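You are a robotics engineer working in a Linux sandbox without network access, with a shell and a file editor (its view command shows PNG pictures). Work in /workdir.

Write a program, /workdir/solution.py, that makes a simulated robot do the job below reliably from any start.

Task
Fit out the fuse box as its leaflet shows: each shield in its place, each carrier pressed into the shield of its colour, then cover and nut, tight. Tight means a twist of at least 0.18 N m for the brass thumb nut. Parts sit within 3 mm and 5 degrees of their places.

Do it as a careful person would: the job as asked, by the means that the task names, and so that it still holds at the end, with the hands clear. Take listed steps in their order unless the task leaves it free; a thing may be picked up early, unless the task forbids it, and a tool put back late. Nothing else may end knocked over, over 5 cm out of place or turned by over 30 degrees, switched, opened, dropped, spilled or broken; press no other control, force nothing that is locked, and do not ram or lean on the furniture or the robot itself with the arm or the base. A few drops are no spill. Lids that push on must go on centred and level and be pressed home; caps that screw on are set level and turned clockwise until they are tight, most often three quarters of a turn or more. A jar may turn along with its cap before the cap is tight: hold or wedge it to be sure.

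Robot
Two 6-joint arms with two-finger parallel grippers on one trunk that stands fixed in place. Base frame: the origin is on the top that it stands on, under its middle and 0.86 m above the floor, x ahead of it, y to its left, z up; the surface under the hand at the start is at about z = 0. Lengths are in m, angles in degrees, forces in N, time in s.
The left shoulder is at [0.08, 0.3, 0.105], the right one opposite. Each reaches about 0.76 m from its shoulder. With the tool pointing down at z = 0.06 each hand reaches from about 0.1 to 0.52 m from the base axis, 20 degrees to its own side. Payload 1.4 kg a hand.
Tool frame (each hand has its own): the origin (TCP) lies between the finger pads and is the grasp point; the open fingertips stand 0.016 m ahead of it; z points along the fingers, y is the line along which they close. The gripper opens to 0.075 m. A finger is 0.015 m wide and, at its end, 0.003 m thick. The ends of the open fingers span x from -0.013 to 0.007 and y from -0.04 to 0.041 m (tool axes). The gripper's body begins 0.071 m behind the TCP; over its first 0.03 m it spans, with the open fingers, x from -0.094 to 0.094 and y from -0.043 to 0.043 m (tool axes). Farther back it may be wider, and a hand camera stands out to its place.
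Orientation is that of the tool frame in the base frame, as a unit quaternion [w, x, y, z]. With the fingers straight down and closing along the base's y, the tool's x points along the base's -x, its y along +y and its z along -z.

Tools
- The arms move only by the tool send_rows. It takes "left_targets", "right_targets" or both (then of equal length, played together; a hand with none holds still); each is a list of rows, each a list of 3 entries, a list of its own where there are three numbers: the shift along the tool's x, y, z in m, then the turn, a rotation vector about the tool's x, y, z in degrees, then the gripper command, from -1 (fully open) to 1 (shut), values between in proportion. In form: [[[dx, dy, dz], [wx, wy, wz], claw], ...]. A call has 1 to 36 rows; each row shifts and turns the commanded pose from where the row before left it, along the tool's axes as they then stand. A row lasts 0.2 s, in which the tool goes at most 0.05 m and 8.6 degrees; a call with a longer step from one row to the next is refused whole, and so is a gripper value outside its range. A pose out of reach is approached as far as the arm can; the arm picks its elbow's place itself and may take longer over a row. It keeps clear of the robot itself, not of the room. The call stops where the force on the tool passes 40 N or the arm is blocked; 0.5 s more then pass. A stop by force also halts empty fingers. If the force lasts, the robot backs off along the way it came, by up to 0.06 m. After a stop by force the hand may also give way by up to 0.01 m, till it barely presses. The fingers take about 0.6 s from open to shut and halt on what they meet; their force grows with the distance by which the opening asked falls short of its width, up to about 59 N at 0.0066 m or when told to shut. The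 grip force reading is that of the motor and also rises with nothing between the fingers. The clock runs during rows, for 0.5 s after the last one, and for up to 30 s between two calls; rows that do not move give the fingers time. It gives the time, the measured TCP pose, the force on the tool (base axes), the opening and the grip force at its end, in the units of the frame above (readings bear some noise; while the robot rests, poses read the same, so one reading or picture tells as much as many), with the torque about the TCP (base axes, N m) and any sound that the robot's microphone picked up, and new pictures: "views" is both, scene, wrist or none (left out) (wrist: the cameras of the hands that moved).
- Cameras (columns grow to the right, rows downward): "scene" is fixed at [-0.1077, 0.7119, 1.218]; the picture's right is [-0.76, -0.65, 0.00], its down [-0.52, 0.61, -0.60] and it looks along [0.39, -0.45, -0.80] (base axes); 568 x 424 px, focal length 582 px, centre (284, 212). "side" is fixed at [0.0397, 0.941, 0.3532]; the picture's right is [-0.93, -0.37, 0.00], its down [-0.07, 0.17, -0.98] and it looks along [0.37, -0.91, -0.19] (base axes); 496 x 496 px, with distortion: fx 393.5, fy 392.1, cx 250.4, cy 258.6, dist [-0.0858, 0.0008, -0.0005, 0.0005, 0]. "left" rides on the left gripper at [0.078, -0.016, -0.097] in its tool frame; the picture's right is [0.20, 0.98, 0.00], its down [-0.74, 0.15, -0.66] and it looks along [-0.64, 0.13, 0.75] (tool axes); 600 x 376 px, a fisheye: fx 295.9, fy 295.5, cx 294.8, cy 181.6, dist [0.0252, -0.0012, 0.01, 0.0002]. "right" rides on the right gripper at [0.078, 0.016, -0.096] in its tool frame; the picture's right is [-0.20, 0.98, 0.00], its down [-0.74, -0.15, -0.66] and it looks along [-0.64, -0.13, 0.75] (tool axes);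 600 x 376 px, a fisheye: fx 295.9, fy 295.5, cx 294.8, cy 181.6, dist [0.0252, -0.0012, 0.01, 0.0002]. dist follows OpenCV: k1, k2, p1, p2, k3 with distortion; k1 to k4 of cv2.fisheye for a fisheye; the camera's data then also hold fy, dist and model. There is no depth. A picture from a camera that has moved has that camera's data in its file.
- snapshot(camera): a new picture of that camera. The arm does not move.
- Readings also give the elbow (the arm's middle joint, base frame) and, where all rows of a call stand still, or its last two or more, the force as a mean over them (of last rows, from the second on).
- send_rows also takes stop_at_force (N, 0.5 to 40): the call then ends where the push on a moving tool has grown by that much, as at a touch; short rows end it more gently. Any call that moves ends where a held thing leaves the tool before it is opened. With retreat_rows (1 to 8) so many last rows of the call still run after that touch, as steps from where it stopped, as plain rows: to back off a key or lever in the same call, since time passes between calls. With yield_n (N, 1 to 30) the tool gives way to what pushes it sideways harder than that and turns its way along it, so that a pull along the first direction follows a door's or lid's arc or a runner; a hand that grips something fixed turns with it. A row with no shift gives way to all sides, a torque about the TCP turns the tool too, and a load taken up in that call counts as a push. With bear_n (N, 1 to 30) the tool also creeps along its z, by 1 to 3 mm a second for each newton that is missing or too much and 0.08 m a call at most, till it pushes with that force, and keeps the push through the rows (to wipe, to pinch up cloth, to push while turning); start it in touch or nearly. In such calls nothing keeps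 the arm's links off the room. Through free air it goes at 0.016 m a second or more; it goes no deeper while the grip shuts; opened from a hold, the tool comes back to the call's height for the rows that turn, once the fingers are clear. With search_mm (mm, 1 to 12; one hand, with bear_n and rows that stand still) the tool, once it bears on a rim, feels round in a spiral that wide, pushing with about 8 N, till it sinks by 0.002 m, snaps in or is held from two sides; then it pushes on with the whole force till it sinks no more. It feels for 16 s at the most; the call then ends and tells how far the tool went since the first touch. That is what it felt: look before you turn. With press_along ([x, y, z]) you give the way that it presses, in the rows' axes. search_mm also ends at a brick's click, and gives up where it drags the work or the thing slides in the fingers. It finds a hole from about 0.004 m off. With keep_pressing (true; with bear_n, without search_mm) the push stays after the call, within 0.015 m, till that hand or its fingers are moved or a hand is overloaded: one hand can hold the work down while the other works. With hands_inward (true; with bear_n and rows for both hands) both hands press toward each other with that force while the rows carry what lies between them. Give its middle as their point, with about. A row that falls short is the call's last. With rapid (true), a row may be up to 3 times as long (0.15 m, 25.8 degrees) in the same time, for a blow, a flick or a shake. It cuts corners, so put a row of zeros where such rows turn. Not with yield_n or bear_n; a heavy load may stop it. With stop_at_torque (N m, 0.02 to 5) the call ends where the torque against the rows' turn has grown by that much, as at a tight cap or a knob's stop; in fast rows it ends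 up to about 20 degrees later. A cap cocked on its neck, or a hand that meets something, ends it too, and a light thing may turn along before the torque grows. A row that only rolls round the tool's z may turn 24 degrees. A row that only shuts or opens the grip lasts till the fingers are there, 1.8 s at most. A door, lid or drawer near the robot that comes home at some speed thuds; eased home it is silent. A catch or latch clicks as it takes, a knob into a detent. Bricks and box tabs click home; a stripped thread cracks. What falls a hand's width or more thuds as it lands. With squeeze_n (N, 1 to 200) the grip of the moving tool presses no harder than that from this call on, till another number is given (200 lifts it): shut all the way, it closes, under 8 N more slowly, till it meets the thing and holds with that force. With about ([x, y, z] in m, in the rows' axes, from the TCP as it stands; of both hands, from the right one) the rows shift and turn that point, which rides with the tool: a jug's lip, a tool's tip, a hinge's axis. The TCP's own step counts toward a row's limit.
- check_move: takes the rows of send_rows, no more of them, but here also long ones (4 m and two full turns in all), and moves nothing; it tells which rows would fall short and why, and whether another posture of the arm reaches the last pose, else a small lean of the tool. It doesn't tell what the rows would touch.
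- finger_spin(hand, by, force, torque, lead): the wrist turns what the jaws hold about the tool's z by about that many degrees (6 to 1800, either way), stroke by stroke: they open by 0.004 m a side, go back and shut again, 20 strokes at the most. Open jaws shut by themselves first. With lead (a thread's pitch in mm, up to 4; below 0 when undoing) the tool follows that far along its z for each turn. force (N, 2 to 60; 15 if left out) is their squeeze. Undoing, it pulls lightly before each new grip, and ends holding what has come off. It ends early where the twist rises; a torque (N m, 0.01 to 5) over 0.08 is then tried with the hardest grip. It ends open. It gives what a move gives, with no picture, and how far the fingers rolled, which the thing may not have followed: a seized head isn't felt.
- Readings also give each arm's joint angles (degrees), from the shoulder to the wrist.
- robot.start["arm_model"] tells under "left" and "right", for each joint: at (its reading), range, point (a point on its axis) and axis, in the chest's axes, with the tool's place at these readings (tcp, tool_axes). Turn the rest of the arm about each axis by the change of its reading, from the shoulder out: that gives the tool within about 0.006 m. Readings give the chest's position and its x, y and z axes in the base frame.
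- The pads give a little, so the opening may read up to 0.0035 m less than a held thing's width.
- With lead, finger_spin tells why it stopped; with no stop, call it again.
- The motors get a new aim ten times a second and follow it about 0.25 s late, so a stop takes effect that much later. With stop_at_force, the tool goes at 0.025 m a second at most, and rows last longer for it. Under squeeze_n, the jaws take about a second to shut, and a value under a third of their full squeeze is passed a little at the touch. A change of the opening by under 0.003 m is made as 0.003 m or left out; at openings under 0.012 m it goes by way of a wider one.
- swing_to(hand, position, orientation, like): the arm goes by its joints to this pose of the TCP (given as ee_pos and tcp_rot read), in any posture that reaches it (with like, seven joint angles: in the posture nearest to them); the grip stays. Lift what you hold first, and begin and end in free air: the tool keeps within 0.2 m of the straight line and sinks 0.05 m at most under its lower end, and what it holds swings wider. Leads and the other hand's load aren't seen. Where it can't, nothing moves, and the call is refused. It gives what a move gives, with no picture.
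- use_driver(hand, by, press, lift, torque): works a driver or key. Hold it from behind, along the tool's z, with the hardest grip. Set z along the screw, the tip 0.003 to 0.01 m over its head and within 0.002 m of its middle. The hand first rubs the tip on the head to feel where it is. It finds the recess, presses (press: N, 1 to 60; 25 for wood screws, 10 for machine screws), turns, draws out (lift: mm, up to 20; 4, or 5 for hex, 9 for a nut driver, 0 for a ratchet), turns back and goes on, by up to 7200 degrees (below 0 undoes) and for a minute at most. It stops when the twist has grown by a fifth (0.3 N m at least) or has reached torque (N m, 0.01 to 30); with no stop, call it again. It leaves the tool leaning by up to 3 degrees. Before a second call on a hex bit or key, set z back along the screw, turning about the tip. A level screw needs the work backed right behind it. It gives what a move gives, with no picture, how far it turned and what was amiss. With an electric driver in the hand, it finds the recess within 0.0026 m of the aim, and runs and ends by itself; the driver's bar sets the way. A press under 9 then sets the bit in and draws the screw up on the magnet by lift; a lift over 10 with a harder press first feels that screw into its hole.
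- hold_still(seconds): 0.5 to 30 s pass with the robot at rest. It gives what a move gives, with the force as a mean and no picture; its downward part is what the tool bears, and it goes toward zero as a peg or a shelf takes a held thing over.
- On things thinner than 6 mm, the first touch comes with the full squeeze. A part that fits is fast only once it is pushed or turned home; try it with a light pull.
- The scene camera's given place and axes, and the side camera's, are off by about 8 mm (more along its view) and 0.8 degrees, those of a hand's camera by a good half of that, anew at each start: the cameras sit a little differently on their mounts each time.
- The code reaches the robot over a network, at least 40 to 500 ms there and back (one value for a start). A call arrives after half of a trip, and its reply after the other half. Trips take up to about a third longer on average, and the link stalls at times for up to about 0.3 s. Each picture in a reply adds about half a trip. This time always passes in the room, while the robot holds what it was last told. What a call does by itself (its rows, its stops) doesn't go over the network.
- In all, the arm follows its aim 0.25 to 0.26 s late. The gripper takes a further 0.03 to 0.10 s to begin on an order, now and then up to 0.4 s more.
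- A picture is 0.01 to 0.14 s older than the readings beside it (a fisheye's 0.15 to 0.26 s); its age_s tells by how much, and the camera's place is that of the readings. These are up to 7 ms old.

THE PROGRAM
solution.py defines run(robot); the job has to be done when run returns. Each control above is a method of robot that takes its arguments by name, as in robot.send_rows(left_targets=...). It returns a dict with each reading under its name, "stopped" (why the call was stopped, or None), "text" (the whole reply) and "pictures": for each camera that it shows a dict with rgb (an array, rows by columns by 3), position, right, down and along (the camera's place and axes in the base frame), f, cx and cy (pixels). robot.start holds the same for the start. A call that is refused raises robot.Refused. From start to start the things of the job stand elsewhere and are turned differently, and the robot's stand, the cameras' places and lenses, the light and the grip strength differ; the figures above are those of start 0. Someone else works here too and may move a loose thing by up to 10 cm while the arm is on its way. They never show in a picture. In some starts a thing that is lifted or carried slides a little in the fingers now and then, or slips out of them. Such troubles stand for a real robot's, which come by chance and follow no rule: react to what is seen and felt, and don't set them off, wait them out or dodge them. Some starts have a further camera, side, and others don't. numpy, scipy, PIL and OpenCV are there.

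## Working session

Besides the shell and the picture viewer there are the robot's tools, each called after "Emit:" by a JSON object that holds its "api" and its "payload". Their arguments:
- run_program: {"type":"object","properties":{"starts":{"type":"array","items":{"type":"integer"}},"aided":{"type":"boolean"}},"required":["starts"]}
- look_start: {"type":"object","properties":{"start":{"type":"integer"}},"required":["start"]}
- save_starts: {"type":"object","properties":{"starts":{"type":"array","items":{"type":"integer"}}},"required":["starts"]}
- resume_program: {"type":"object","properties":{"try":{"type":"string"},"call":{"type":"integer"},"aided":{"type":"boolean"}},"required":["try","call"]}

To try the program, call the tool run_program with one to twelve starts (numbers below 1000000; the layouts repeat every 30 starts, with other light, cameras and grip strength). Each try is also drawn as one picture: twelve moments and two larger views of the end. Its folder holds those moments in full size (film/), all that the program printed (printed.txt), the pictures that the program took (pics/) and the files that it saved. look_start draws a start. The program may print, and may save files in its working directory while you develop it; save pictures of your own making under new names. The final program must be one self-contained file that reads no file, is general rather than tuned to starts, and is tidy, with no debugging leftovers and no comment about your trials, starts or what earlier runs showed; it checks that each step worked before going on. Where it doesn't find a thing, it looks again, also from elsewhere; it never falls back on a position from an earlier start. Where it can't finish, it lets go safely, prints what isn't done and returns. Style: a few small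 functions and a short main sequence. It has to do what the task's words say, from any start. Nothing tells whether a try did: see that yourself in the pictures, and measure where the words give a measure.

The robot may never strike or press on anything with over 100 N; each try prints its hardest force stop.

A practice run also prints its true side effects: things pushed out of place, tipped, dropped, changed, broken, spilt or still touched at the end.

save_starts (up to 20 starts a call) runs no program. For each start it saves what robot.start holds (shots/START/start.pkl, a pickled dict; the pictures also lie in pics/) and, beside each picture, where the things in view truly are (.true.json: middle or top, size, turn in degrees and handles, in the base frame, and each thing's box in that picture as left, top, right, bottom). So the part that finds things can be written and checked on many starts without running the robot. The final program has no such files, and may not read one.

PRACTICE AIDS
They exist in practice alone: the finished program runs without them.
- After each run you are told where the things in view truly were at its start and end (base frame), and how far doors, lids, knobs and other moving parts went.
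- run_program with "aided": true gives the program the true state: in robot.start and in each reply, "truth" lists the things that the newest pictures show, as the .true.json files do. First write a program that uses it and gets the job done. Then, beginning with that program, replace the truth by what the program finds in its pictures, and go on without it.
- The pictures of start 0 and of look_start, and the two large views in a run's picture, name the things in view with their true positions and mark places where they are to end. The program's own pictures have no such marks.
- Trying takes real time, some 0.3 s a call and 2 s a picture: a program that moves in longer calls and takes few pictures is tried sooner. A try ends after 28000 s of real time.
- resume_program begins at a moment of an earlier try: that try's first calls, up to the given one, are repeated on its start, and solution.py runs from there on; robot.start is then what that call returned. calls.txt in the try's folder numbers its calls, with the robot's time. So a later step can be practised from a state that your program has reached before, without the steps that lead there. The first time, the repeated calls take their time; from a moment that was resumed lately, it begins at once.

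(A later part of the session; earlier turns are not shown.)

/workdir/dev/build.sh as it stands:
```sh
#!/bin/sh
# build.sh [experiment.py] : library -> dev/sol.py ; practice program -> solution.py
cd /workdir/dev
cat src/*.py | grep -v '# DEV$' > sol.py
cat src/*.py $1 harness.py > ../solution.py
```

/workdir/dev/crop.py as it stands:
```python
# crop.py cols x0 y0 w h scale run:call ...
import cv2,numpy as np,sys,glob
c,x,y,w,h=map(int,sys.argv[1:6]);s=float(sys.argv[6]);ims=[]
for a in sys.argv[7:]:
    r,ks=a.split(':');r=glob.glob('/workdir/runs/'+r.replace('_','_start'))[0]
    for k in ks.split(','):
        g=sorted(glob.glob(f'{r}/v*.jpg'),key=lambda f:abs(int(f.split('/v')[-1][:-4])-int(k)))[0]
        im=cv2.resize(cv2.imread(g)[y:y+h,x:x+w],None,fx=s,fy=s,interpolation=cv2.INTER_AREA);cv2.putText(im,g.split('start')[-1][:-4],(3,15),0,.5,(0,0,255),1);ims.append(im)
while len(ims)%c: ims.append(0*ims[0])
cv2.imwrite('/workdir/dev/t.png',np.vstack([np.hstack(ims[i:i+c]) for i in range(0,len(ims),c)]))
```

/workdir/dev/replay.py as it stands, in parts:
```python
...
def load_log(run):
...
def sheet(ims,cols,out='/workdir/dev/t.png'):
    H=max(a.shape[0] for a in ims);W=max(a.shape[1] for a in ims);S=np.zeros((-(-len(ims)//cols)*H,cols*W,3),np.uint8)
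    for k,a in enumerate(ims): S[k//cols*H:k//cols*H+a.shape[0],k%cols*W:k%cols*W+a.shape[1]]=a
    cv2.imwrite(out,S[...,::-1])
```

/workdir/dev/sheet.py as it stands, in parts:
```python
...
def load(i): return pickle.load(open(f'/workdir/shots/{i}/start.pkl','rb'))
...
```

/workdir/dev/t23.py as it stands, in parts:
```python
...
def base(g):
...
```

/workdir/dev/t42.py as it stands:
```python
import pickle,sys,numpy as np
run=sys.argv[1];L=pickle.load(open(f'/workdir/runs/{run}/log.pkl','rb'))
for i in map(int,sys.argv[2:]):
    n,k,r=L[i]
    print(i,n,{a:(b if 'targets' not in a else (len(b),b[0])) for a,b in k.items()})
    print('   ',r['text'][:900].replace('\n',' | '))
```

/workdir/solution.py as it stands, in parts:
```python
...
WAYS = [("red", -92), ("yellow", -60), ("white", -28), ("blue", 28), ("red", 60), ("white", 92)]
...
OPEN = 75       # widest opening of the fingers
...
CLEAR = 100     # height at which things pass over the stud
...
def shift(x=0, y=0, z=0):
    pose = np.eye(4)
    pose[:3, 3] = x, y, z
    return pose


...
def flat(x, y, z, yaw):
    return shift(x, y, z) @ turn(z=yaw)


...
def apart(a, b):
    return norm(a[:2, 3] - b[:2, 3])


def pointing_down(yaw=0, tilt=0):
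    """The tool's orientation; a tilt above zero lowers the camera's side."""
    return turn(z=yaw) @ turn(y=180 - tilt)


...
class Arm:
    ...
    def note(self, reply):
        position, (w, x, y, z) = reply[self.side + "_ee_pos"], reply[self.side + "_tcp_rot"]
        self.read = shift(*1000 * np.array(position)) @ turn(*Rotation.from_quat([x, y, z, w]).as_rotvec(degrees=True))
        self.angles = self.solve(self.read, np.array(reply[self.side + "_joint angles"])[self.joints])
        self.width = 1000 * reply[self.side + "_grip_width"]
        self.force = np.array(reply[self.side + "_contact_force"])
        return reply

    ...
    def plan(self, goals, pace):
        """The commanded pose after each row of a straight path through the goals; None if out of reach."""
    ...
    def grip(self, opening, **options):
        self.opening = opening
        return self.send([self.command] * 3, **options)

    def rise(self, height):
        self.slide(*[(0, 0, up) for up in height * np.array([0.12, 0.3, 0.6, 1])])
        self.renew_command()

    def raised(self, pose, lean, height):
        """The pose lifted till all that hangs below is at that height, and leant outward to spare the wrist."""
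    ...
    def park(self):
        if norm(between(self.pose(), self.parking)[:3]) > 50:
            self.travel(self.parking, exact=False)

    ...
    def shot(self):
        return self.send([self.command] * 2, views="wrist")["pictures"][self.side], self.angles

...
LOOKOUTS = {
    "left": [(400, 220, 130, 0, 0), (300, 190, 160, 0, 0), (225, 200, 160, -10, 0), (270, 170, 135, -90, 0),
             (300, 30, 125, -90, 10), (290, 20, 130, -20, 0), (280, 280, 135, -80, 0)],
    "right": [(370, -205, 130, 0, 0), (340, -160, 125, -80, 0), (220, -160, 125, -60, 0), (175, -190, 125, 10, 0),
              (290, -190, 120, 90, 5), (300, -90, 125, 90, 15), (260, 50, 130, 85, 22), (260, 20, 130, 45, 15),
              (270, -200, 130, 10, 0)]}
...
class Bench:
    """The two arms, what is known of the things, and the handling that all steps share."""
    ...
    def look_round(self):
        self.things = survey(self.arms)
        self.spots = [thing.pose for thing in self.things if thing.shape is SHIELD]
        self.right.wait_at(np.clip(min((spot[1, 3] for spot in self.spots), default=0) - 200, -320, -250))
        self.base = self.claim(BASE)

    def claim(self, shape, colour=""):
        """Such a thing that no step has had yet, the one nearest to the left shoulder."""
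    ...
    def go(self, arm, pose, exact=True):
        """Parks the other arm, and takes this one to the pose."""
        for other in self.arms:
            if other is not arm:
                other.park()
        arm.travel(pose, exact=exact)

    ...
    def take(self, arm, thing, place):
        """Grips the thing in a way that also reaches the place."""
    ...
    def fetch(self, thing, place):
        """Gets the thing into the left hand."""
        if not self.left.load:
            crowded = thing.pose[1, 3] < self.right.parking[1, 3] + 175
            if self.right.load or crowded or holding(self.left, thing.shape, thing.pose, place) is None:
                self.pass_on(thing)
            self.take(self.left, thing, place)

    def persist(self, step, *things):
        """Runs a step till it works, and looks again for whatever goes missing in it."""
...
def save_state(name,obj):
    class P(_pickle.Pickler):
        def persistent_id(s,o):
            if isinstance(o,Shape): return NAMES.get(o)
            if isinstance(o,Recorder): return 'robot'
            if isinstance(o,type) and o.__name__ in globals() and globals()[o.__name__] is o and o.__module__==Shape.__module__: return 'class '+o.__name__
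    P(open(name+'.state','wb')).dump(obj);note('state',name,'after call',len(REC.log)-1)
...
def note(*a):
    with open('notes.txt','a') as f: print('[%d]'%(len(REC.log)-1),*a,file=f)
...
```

```bash
cd /workdir/runs && tail -42 029_start193/notes.txt | cut -c1-170; python3 - <<'E'
import pickle
L=pickle.load(open('029_start193/log.pkl','rb'))
m=L[0][2]['arm_model']['right'];print(m['range'],m['at'])
E
```

```text
[441]    width 43.1
[445]     held blue carrier 0.56  [ 0.6  0.  -0.2 -0.   0.1  0. ]
[445]     blue shield 0.67 42 [ 0.6 -0.2 -0.3  0.6 -0.5  0.3]
[445]    rel [ 0.1 -0.  30.6 -0.2  0.4 -0.2] TRUE [ 0.3  0.1 30.  -0.   0. ]
[446]       gap [0.3 0.1 0.3]
[447]       gap [ 0.4 -0.7 -0. ]
[448]     held blue carrier 0.55  [ 0.   0.   0.  -0.  -0.1  0. ]
[448]     blue shield 0.61 36 [-0.2  0.4 -0.1  0.  -0.  -0.2]
[448]    rel [-0.2 -1.1 20.2 -0.3 -0.2  0.4] TRUE [ 0.4 -0.9 19.  -0.   1. ]
[449]       gap [ 0.5  1.2 -0.2]
[450]       gap [ 0.  -0.2 -0.6]
[451]       gap [ 1.2  0.  -1.5]
[451]    down [ 0.2 -0.9  4.5  0.3 -0.1  0.1] [ 0.8 -1.   6.9] []
[452] STOPPED left stopped in row 17 (left hand): the force on the tool changed by as much as was asked; the commanded  43.1 [ 1.  -1.8 15.4]
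[452]    pushed [-0.4 -0.1 -8.7  0.7  0.1  0.3] [ 1.  -1.8 15.4] True
[455] PLACED blue carrier [ 0.  0. -9.  0.  0. -0.]
[455] take white carrier right tilt 4 [ 293.6 -246.3    5. ]
[458]     white carrier 0.73 72 [-0.2  0.3 -0.5  0.1 -0.4 -0.1]
[459]       gap [-0.3 -1.1 -0.6]
[460]       gap [-1.  -0.  -0.9]
[461]     white carrier 0.65 72 [ 0.9 -0.4  0.6  0.   0.3 -0.3]
[462]       gap [-0.7 -0.2  0.6]
[463]       gap [-2.4 -0.3 -0.5]
[464]       gap [-0.7 -0.4 -0.2]
[465]    width 43.1
[469]     held white carrier 0.47  [-0.9 -0.1 -4.1 -0.   0.4 -0. ]
[469]     white shield 0.65 50 [ 0.5 -4.7  2.4  0.4  0.6 -0.5]
[469]    rel [-3.2  5.9 24.3 -0.   1.1  0.9] TRUE [-3.9  6.2 22.   1.   1. ]
[470]       gap [-2.6 -5.2  0.5]
[471]       gap [1.3 2.2 2.4]
[472]     held white carrier 0.45  [-0.4 -0.1 -0.3 -0.   0.1 -0. ]
[472]     white shield 0.56 19 [-0.5 -1.7  0.6  0.  -0.2  0.3]
[472]    rel [ 3.4  0.3 16.6 -0.4 -0.6 -0.4] TRUE [ 2.4  0.6 14.  -1.   1. ]
[473]       gap [ 0.7  1.1 -1.1]
[474]       gap [ 0.4  1.8 -0.6]
[475]       gap [ 0.6  2.6 -8.8]
[475]    down [ 2.7 -0.3 11.8  0.1  0.  -0.2] [ 0.7  2.4 17.7] []
[475] AMISS the white carrier is caught on an edge
[477] STOPPED right out of reach 43.1 [-0.7 -1.7 -2. ]
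[480]     held white carrier 0.55  [-0.3  0.  -0.2 -0.   0.1 -0. ]
[481]       gap [-1.   0.7  0. ]
[482]       gap [ 0.4  0.9 -0.6]
[[-148.0, 173.0], [-88.0, 118.0], [0.0, 0.0], [2.0, 175.0], [-88.0, 88.0], [2.0, 178.0], [-118.0, 118.0]] [12.17, 24.52, 0.0, 73.26, 81.79, 89.73, 11.85]
```

```bash
cd /workdir/dev && python3 crop.py 2 250 50 700 560 0.8 029_202:662,668,674,680
```

```text
(no output)
```

View /workdir/dev/t.png

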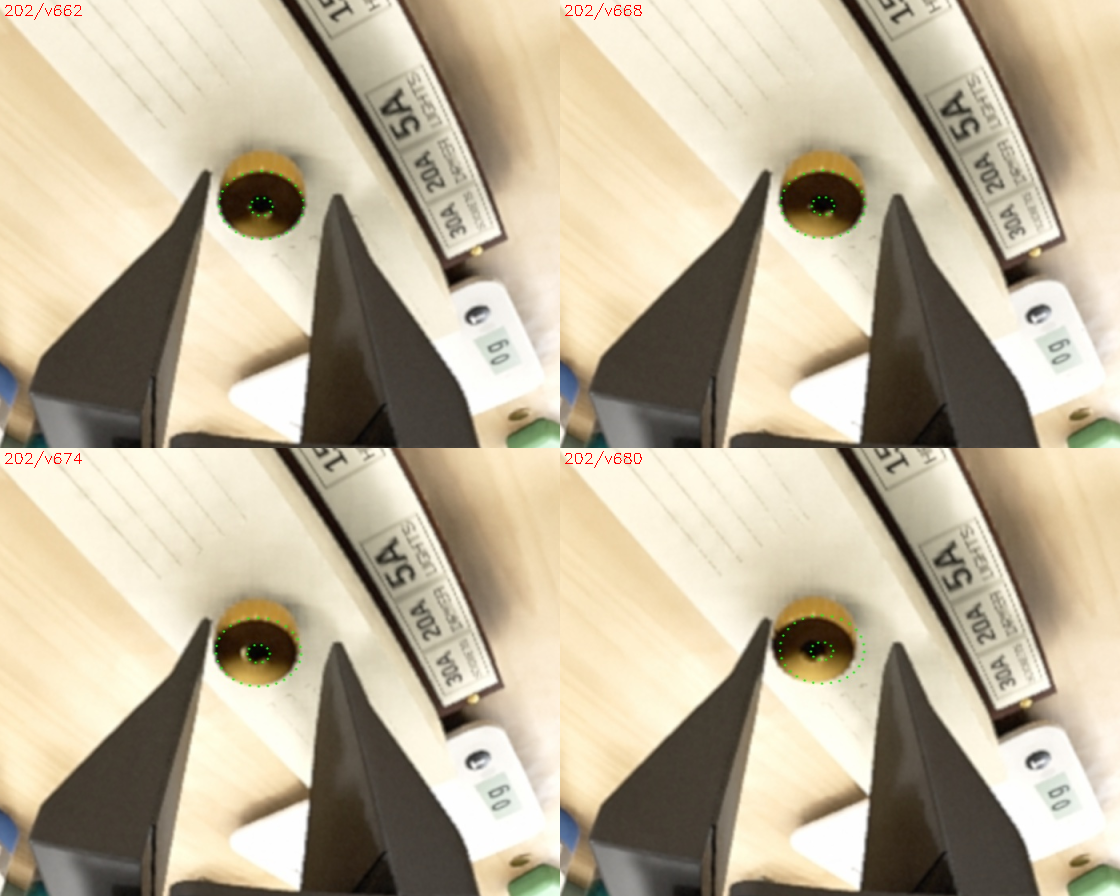

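```bash
cd /workdir/runs && python3 - <<'E'
import glob,re,numpy as np
np.set_printoptions(precision=0,suppress=True,linewidth=200)
for f in sorted(glob.glob('02[79]_start*/notes.txt')):
    o=[];sc=[];prev=''
    for l in open(f):
        m=re.search(r'stroke ([-\d.]+) ([\d.]+) (\w+) \[.*?\] \[(.*?)\] (-?\d+)',l)
        if m: o.append('%.0f%s'%(float(m[4].split()[2]),'*'+m[5] if m[3]=='True' else ''));sc.append(prev.split()[2][1:]);h=m[1]
        prev=l
    if o: print(f[:3],f[9:12],len(o),' '.join(o),'| h',h,'min score',min(sc))
E
cd ../dev; python3 t42.py 029_start193 476 477 478 479 483 484 485 486 487 | cut -c1-700
```

```text
027 181 13 4 0 0 2 3 4 7 4 3 5 6 1*-13 1*131 | h -0.1 min score .76
027 183 13 2 2 -2 1 0 6 8 5 2 2 4 1*-13 2*130 | h 0.6 min score .64
027 184 13 5 1 2 -0 3 4 4 1 3 0 3 0*-11 3*131 | h 0.5 min score .65
027 185 13 4 1 0 1 -0 2 5 1 3 4 1 1*-14 2*131 | h 1.5 min score .61
027 187 13 -0 2 4 4 0 0 1 -1 -1 1 3 -0*-13 2*130 | h 1.4 min score .57
027 188 13 3 1 0 1 4 1 1 2 -1 1 -1 0*-12 2*131 | h 0.4 min score .70
027 189 13 6 3 2 6 3 4 4 4 5 1 6 0*-29 2*129 | h 0.3 min score .60
027 190 13 1 -0 1 -0 1 0 1 -0 -1 0 1 0*-12 2*132 | h -0.1 min score .58
027 191 13 7 2 1 5 5 3 3 3 4 5 3 -0*-7 2*130 | h 0.5 min score .71
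029 192 13 4 -2 1 1 5 -0 4 0 0 -0 0 -0*-12 3*132 | h 0.0 min score .67
029 194 13 0 0 3 4 -0 3 3 3 -0 1 3 -0*-10 3*133 | h 0.2 min score .65
029 196 13 4 4 4 7 6 9 7 10 7 11 15 -0*-10 2*132 | h -0.0 min score .72
029 197 13 0 -0 0 -0 1 1 0 0 0 0 -0 -0*-9 1*130 | h 1.3 min score .69
029 198 13 0 -1 0 -1 -1 -1 -7 -2 -3 -8 -7 -2*-13 2*130 | h -0.0 min score .70
029 200 13 3 1 5 6 5 10 13 7 12 14 13 1*-24 2*131 | h 1.6 min score .63
029 201 13 3 0 0 -0 -0 0 0 1 0 -0 -0 0*-10 2*131 | h 0.4 min score .51
029 202 9 2 0 0 -0 -6 -5 -6 -8 -10 | h 3.5 min score .37
476 send_rows {'right_targets': (4, [[-0.0005038415232620253, -0.0001431039670279972, -0.003561694115734511], [1.5404309503577168e-16, 8.816116192427171e-16, 1.0142526075957602e-16], 1.0])}
    time: 727.2 | left_ee_pos: [0.2418, 0.3809, 0.3209] | left_tcp_rot: [0.357, -0.183, 0.913, 0.07] | left_contact_force: [0.3, 0.2, 0.0] | left_moment: [0.01, 0.01, 0.0] | left_grip_width: 0.0512 | left_grip_force: 0.1 | left_joint angles: [-25.3, -27.1, 0.0, 82.9, 81.6, 88.0, -1.8] | left_elbow: [-0.0311, 0.2571, 0.3401] | right_ee_pos: [0.206, 0.1323, 0.1284] | right_tcp_rot: [0.091, -0.675, 0.73, 0.048] | right_contact_force: [-0.3, -3.0, -3.2] | right_moment: [0.17, -0.06, 0.04] | right_grip_width: 0.0431 | right_grip_force: 44.9 | right_joint angles: [72.7, 46.7, 0.0, 37.1, 84.4, 90.5, -12.8] | right_elbow: [0.1231, -0.0978, 0.2859] | right joints allow a turn about the tool's z of: [
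477 send_rows {'right_targets': (4, [[-0.0005038415232620253, -0.0001431039670279972, -0.003561694115734511], [1.5404309503577168e-16, 8.816116192427171e-16, 1.0142526075957602e-16], 1.0])}
    time: 728.7 | left_ee_pos: [0.2418, 0.3809, 0.3209] | left_tcp_rot: [0.357, -0.183, 0.913, 0.07] | left_contact_force: [0.5, 0.2, 0.4] | left_moment: [0.03, 0.01, 0.02] | left_grip_width: 0.0512 | left_grip_force: 0.0 | left_joint angles: [-25.3, -27.1, 0.0, 82.9, 81.6, 88.0, -1.8] | left_elbow: [-0.0311, 0.2571, 0.3401] | right_ee_pos: [0.206, 0.1324, 0.1284] | right_tcp_rot: [0.091, -0.675, 0.73, 0.048] | right_contact_force: [-0.7, -1.7, -2.0] | right_moment: [0.18, -0.06, 0.0] | right_grip_width: 0.0431 | right_grip_force: 44.1 | right_joint angles: [72.7, 46.7, 0.0, 37.1, 84.4, 90.5, -12.8] | right_elbow: [0.1231, -0.0978, 0.2859] | right hand out of reach, approached as far as the 
478 swing_to {'hand': 'right', 'position': [0.206, 0.1324, 0.1284], 'orientation': [np.float64(0.09104052205047596), np.float64(-0.6753005756491329), np.float64(0.7303250669983212), np.float64(0.04802137426838279)]}
    time: 729.6 | left_ee_pos: [0.2418, 0.3809, 0.3209] | left_tcp_rot: [0.357, -0.183, 0.913, 0.07] | left_contact_force: [-0.6, 0.1, -0.4] | left_moment: [0.02, 0.02, -0.03] | left_grip_width: 0.0512 | left_grip_force: 0.0 | left_joint angles: [-25.3, -27.1, 0.0, 82.9, 81.6, 88.0, -1.8] | left_elbow: [-0.0311, 0.2571, 0.3401] | right_ee_pos: [0.2069, 0.1343, 0.1277] | right_tcp_rot: [0.095, -0.674, 0.731, 0.048] | right_contact_force: [0.6, 2.4, -0.1] | right_moment: [0.01, -0.02, 0.04] | right_grip_width: 0.0431 | right_grip_force: 44.5 | right_joint angles: [72.7, 46.7, 0.0, 37.2, 83.9, 90.7, -12.7] | right_elbow: [0.1232, -0.0969, 0.2858] | chest position: [-0.0001, -0.0, 0.105] |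 chest
479 send_rows {'right_targets': (18, [[-0.006115360618366452, -0.001907986687708842, -0.0335493946231007], [1.2801496489191542, -4.188278903351351, 0.16917149663464448], 1.0])}
    time: 733.9 | left_ee_pos: [0.2418, 0.3809, 0.3209] | left_tcp_rot: [0.357, -0.183, 0.913, 0.07] | left_contact_force: [-0.9, 0.0, 0.6] | left_moment: [0.04, 0.0, -0.02] | left_grip_width: 0.0512 | left_grip_force: 0.0 | left_joint angles: [-25.3, -27.1, 0.0, 82.9, 81.6, 88.0, -1.8] | left_elbow: [-0.0311, 0.2571, 0.3401] | right_ee_pos: [0.3098, -0.2313, 0.081] | right_tcp_rot: [0.056, -0.701, 0.711, -0.005] | right_contact_force: [-1.0, 0.4, 0.6] | right_moment: [-0.02, 0.02, 0.02] | right_grip_width: 0.0431 | right_grip_force: 44.3 | right_joint angles: [23.1, -4.3, 0.0, 118.4, 59.7, 88.2, -66.1] | right_elbow: [0.0601, -0.3, 0.368] | right joints allow a turn about the tool's z of: [
483 send_rows {'right_targets': (4, [[2.842170943040401e-17, 0.0, 0.0], [-5.09415643487518e-16, 5.5945803845697e-16, 5.254836880377304e-17], 1.0]), 'bear_n': 2, 'press_along': [0.05468849865725479, -0.0006281728018744883, 0.9985032666514149]}
    time: 738.6 | left_ee_pos: [0.2418, 0.3809, 0.3209] | left_tcp_rot: [0.357, -0.184, 0.913, 0.07] | left_contact_force: [0.1, -0.1, -0.7] | left_mean force: [-0.04, 0.15, 0.03] | left_moment: [-0.04, 0.02, -0.01] | left_grip_width: 0.0512 | left_grip_force: 0.1 | left_joint angles: [-25.3, -27.1, 0.0, 82.9, 81.6, 88.0, -1.8] | left_elbow: [-0.0311, 0.2571, 0.3401] | right_ee_pos: [0.3102, -0.2343, 0.0644] | right_tcp_rot: [0.055, -0.701, 0.711, -0.005] | right_contact_force: [0.2, 0.4, 1.3] | right_mean force: [-0.51, 0.34, 0.39] | right_moment: [-0.01, 0.05, -0.03] | right_grip_width: 0.0431 | right_grip_force: 45.2 | right_joint angles: [22.5, -3.6, 0.0, 121.7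, 55.8, 88.2, -66.5] | righ
484 send_rows {'right_targets': (2, [[0.0, 0.0, 7.105427357601002e-18], [-5.24839613774822e-16, -2.2888707510292055e-16, -5.176497686017084e-18], -0.3600000000000001])}
    time: 739.9 | left_ee_pos: [0.2418, 0.3809, 0.3209] | left_tcp_rot: [0.357, -0.184, 0.913, 0.07] | left_contact_force: [-0.4, -0.2, 0.6] | left_mean force: [0.14, 0.14, 0.24] | left_moment: [0.04, 0.02, 0.01] | left_grip_width: 0.0512 | left_grip_force: 0.1 | left_joint angles: [-25.3, -27.1, 0.0, 82.9, 81.6, 88.0, -1.8] | left_elbow: [-0.0311, 0.2571, 0.3401] | right_ee_pos: [0.3098, -0.2351, 0.0634] | right_tcp_rot: [0.057, -0.699, 0.713, -0.006] | right_contact_force: [1.2, 0.3, 0.3] | right_mean force: [0.7, 0.64, -0.03] | right_moment: [-0.03, 0.05, 0.0] | right_grip_width: 0.0512 | right_grip_force: 0.2 | right_joint angles: [22.3, -3.9, 0.0, 122.1, 55.4, 88.2, -66.5] | right_elbow
485 send_rows {'right_targets': (4, [[-0.00021360598096745775, -0.00025266707467807236, -0.0029816994875856437], [-5.24839613774822e-16, -2.2888707510292055e-16, -5.176497686017084e-18], -0.3600000000000001])}
    time: 741.5 | left_ee_pos: [0.2418, 0.3809, 0.3209] | left_tcp_rot: [0.357, -0.184, 0.913, 0.07] | left_contact_force: [-0.1, 0.9, 0.7] | left_moment: [0.02, 0.0, -0.02] | left_grip_width: 0.0512 | left_grip_force: 0.0 | left_joint angles: [-25.3, -27.1, 0.0, 82.9, 81.6, 88.0, -1.8] | left_elbow: [-0.0311, 0.2571, 0.3401] | right_ee_pos: [0.3106, -0.2348, 0.0873] | right_tcp_rot: [0.056, -0.701, 0.711, -0.004] | right_contact_force: [-0.7, -0.8, -0.7] | right_moment: [-0.04, -0.03, 0.03] | right_grip_width: 0.0512 | right_grip_force: 0.1 | right_joint angles: [22.2, -4.6, 0.0, 117.2, 61.3, 87.9, -66.8] | right_elbow: [0.0588, -0.3001, 0.3679] | right joints allow a turn about the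 tool's 
486 swing_to {'hand': 'right', 'position': [0.3102, -0.2343, 0.08940000000000001], 'orientation': [np.float64(0.055000770016170215), np.float64(-0.7010098142060988), np.float64(0.7110099542090388), np.float64(-0.00500007000147003)]}
    time: 742.4 | left_ee_pos: [0.2418, 0.3809, 0.3209] | left_tcp_rot: [0.357, -0.184, 0.913, 0.07] | left_contact_force: [0.3, -0.5, -0.5] | left_moment: [-0.01, 0.01, 0.01] | left_grip_width: 0.0512 | left_grip_force: 0.0 | left_joint angles: [-25.3, -27.1, 0.0, 82.9, 81.6, 88.0, -1.8] | left_elbow: [-0.0311, 0.2571, 0.3401] | right_ee_pos: [0.3109, -0.2345, 0.0884] | right_tcp_rot: [0.057, -0.701, 0.711, -0.004] | right_contact_force: [-1.0, -0.6, -0.5] | right_moment: [-0.02, -0.03, 0.0] | right_grip_width: 0.0512 | right_grip_force: 0.0 | right_joint angles: [22.3, -4.6, 0.0, 116.9, 61.5, 88.0, -66.8] | right_elbow: [0.0588, -0.3001, 0.3679] | chest position: [-0.0001, -0.0, 0.105] | c
487 send_rows {'right_targets': (15, [[-0.0018547500560258925, -0.002828966426106831, -0.03206143691049404], [0.08100819164744813, -0.2439624584530049, 0.007385625355948365], -0.3600000000000001])}
    time: 746.1 | left_ee_pos: [0.2418, 0.3809, 0.321] | left_tcp_rot: [0.358, -0.184, 0.913, 0.069] | left_contact_force: [0.7, 0.3, -0.5] | left_moment: [-0.03, 0.0, 0.0] | left_grip_width: 0.0512 | left_grip_force: 0.0 | left_joint angles: [-25.3, -27.1, 0.0, 82.9, 81.6, 88.0, -1.8] | left_elbow: [-0.0311, 0.2571, 0.3401] | right_ee_pos: [0.2735, -0.2595, 0.3449] | right_tcp_rot: [0.427, -0.076, 0.9, 0.039] | right_contact_force: [0.5, -0.4, -0.9] | right_moment: [-0.02, -0.02, 0.06] | right_grip_width: 0.0512 | right_grip_force: 0.1 | right_joint angles: [11.2, -28.0, 0.0, 82.0, 75.2, 90.8, 1.1] | right_elbow: [-0.0419, -0.3201, 0.338] | right joints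 allow a turn about the tool's z of: [
```

```bash
cd /workdir/runs && ls 029_start195/film | head -20; cd ../dev && cat > t50.py <<'E'
from common import *
import sys
ims=[]
for a in sys.argv[2:]:
    r,ks=a.split(':');L=load_log(r.replace('_','_start'))
    for k in map(int,ks.split(',')):
        i=min((i for i in range(1,len(L)) if L[i][2]['pictures']),key=lambda i:abs(i-k))
        for c,p in L[i][2]['pictures'].items():
            im=cv2.imread(p['file'])[...,::-1].copy();cv2.putText(im,f'{r} {i} {c}',(3,15),0,.5,(255,0,255),1);ims.append(im)
sheet(ims,int(sys.argv[1]))
E
grep -h "find " ../runs/029_start195/notes.txt | head -4; grep -h "find " ../runs/029_start199/notes.txt | tail -33 | head -4;  grep -h "find " ../runs/029_start203/notes.txt | tail -33 | head -4; python3 t50.py 2 029_195:263,265 029_199:362,364 029_203:350,354
```

```text
00_0s.png
01_26s.png
02_51s.png
03_112s.png
04_141s.png
05_179s.png
06_224s.png
07_279s.png
08_354s.png
09_473s.png
10_595s.png
11_735s.png
[263] find yellow carrier left []
[265] find yellow carrier left []
[267] find yellow carrier left []
[269] find yellow carrier left []
[44] find red shield right [array([ 192.7, -113.1,    5.4])]
[362] find red carrier right []
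[364] find red carrier right []
[366] find red carrier right []
[240] find white carrier left [array([235.1,  96.5,  42. ])]
[350] find red carrier left []
[352] find red carrier left []
[354] find red carrier left []
```

View /workdir/dev/t.png

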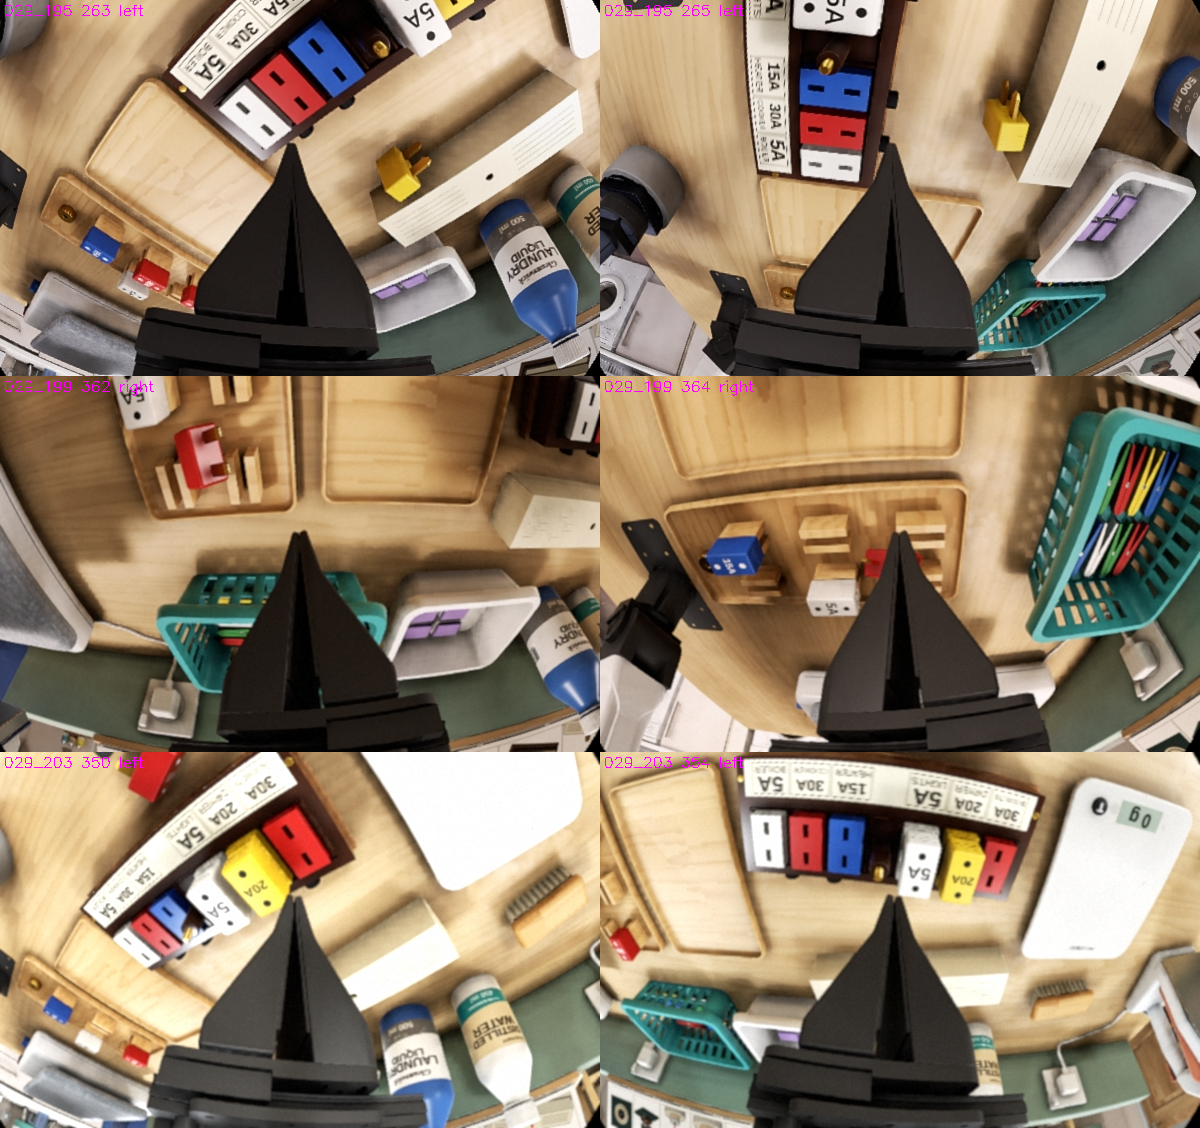

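View /workdir/runs/029_start203/pics/000_scene.png

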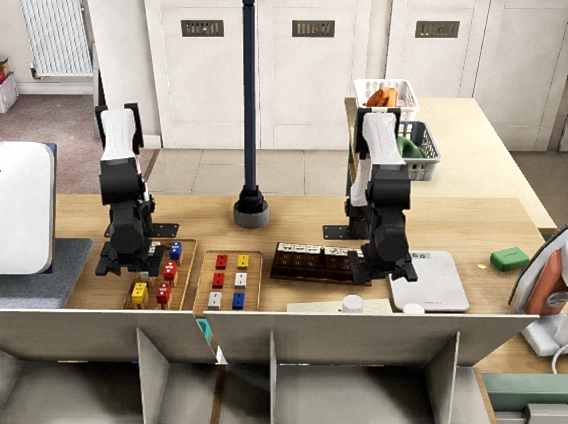

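```bash
cd /workdir
grep -n "nut" runs/025_start179/notes.txt | grep -v stroke | cut -c1-110 | sed -n 1,24p; cd dev; python3 - <<'E'
from common import *
import glob
L=load_log('025_start179');ims=[]
for k in (527,537,540,603,606,612,615,626):
    i=min((i for i in range(1,len(L)) if L[i][2]['pictures']),key=lambda i:abs(i-k))
    for c,p in L[i][2]['pictures'].items():
        im=cv2.imread(p['file'])[20:200,200:400,::-1].copy();im=cv2.resize(im,None,fx=1.5,fy=1.5,interpolation=cv2.INTER_CUBIC);cv2.putText(im,f'{i} {c}',(3,15),0,.5,(255,0,255),1);ims.append(im)
sheet(ims,4)
for t in L[0][2]['truth']: print(t['name'],t['centre'],t['size'])
E
```

```text
19:[32] found nut [ 154.7 -160.7    4. ] 44 0.45
499:[511] take nut right tilt 15 [ 154.7 -160.7    4. ]
500:[514]     nut 0.72 38 [ 1.8  1.2  0.6  0.   0.  -0. ]
503:[517]     nut 0.69 38 [ 0.4 -0.5  0.7  0.   0.   0. ]
508:[525]     held nut 0.58  [-0.2 -0.   0.6  0.   0.2  0. ]
511:[531] take nut left tilt 0 [200.6 -11.1   6.1]
512:[534]     nut 0.70 38 [-1.2  4.5  0.  -0.   0.  -0. ]
515:[537]     nut 0.66 38 [ 0.2  0.1  0.1  0.  -0.  -0. ]
521:[544] AMISS the nut is no longer in the left hand
522:[546] find nut left []
523:[549] find nut right []
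524:[551] find nut right []
525:[554] find nut left []
526:[556] find nut left []
527:[559] find nut right []
528:[562] find nut left []
529:[565] find nut right []
530:[568] find nut left []
531:[570] find nut left []
532:[573] find nut right []
533:[575] find nut right []
534:[577] find nut right []
535:[579] find nut right []
536:[582] find nut left []
fuse box base [0.234, 0.24, 0.044] [0.25, 0.115, 0.088]
red fuse shield [0.28, -0.013, 0.01] [0.026, 0.046, 0.012]
yellow fuse shield [0.208, 0.042, 0.01] [0.026, 0.046, 0.012]
white fuse shield [0.352, -0.013, 0.01] [0.026, 0.046, 0.012]
blue fuse shield [0.352, 0.042, 0.01] [0.026, 0.046, 0.012]
red fuse shield [0.208, -0.013, 0.01] [0.026, 0.046, 0.012]
white fuse shield [0.28, 0.042, 0.01] [0.026, 0.046, 0.012]
fuse box cover [0.41, 0.256, 0.023] [0.229, 0.059, 0.045]
red fuse carrier [0.298, -0.131, 0.029] [0.024, 0.044, 0.047]
yellow fuse carrier [0.379, -0.184, 0.029] [0.024, 0.044, 0.047]
white fuse carrier [0.219, -0.188, 0.029] [0.024, 0.044, 0.047]
blue fuse carrier [0.218, -0.133, 0.029] [0.024, 0.044, 0.047]
red fuse carrier [0.378, -0.129, 0.029] [0.024, 0.044, 0.047]
white fuse carrier [0.299, -0.186, 0.029] [0.024, 0.044, 0.047]
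brass thumb nut [0.161, -0.162, 0.011] [0.026, 0.025, 0.014]
carrier tray [0.273, -0.159, 0.013] [0.135, 0.29, 0.026]
```

View /workdir/dev/t.png

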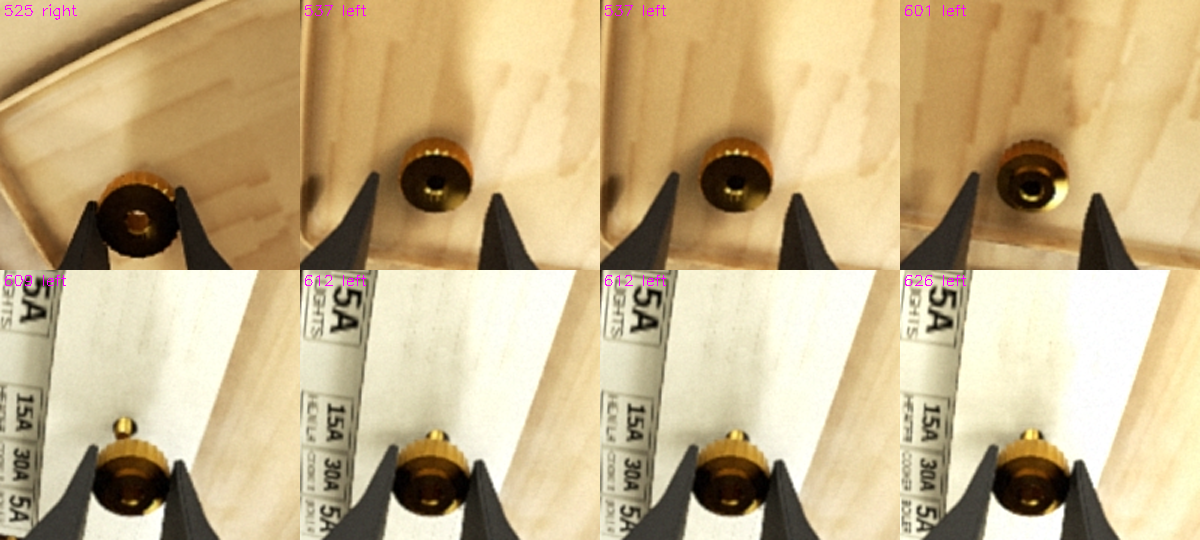

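```bash
cd /workdir/dev && cat > x_drop.py <<'E'

def _drop(bench, arm, goal, rng, n):
    thing = arm.load
    arm.rise(30)
    for other in bench.arms:
        if other is not arm: other.park()
    for lean in range(0, 45, 4):
        poses = arm.plan([arm.raised(p, lean, CLEAR) for p in (arm.pose(), goal)], 35)
        if poses: break
    k = int(np.clip(rng.choice([2, 3, 3, 4, rng.integers(2, len(poses))]), 1, len(poses) - 2))
    rows = arm.rows(poses[:k + 3])
    for row in rows[arm.side + '_targets'][k:]: row[2] = -0.7
    arm.note(arm.robot.send_rows(**rows))
    arm.command = poses[:k + 3][-1]
    thing.pose = arm.pose() @ arm.grasp
    arm.load = None
    arm.opening = OPEN
    arm.rise(10)
    arm.robot.hold_still(seconds=2)
    save_state('drop%d' % n, bench)
    note('DROP', n, thing, thing.pose[:3, 3])
    first = len(REC.log)
    outlooks = sorted(((a, l) for a in bench.arms for l in LOOKOUTS[a.side] + ([(170, 200, 130, -70, 0), (170, 120, 130, 0, 0)] if a.side == 'left' else [])), key=lambda pair: apart(shift(*pair[1][:2]), thing.pose))
    name = (thing.colour + ' fuse carrier') if thing.shape is CARRIER else 'brass thumb nut'
    found = None
    for count, (a, (x, y, z, yaw, tilt)) in enumerate(outlooks):
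        try:
            a.opening = OPEN
            bench.go(a, shift(x, y, z) @ pointing_down(yaw, tilt), exact=False)
        except (Stuck, Amiss): continue
        a.shot()
        for t in REC.log[-1][2].get('truth', []):
            c = 1000 * np.array(t['centre'])
            if t['name'] == name and not any(o is not thing and str(o) == str(thing) and norm(o.pose[:2, 3] - c[:2]) < 6 for o in bench.things): found = t
        if found and count >= 1 or count >= 7: break
    note('TRUTH', n, found)
    if not found: return
    c = 1000 * np.array(found['centre'])
    thing.pose = shift(*c)
    a = bench.left if c[1] > -40 else bench.right
    k = 0
    for yaw in ((-90, 0, 60, -45, -120, 30) if a is bench.left else (0, 90, -60, 45, -30) if c[1] > -190 else (0, 40, -40, 20)):
        pose = flat(c[0], c[1], 122, yaw) @ shift(x=-35) @ pointing_down()
        pose[0, 3] = np.clip(pose[0, 3], 150, 400); pose[1, 3] = np.clip(pose[1, 3], bench.right.parking[1, 3] + 20, 310)
        try:
            bench.go(a, pose, exact=False)
        except (Stuck, Amiss): continue
        a.shot(); k += 1
        note('CLOSE', n)
        if k == 3: break


def run(robot):
    rng = np.random.default_rng(int(_os.getcwd().split('start')[-1]))
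    bench = Bench(robot)
    bench.look_round()
    save_state('survey', bench)
    shields = []
    for way, (colour, x) in enumerate(WAYS, 1):
        shields.append(bench.claim(SHIELD, colour))
        bench.persist(fit_shield, shields[-1], x)
    save_state('shields', bench)
    n = 0
    blocked = False
    for way in (3, 2, 1, 5, 4, 6, 0):
        try:
            thing = bench.claim(CARRIER, WAYS[way - 1][0]) if way else bench.claim(NUT)
            shield = shields[way - 1]
            luck = rng.random()
            blocked = any(t.shape is CARRIER and t not in bench.base.parts and apart(t.pose, shields[5].pose) < 60 for t in bench.things)
            if way in (3, 2) and luck < 0.35 and not blocked:
                bench.persist(fit_carrier, thing, shield)
                continue
            n += 1
            if not way:
                bench.take(bench.right, thing, bench.spots[1])
                _drop(bench, bench.right, shift(230, -20, 130) @ pointing_down(60), rng, n)
            elif rng.random() < 0.4 or blocked:
                bench.take(bench.right, thing, shields[5].pose)
                _drop(bench, bench.right, shields[5].pose @ shift(z=30) @ inv(bench.right.grasp), rng, n)
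            else:
                bench.fetch(thing, shield.pose)
                _drop(bench, bench.left, shield.pose @ shift(z=30) @ inv(bench.left.grasp), rng, n)
        except (Amiss, Stuck, robot.Refused) as trouble:
            note('FAILED', trouble)
            for arm in bench.arms:
                if arm.load:
                    arm.load = None; arm.grip(OPEN)
                try: arm.rise(30)
                except Exception: pass
E
./build.sh x_drop.py && python3 -c "
import ast;ast.parse(open('../solution.py').read())"
```

```text
(no output)
```

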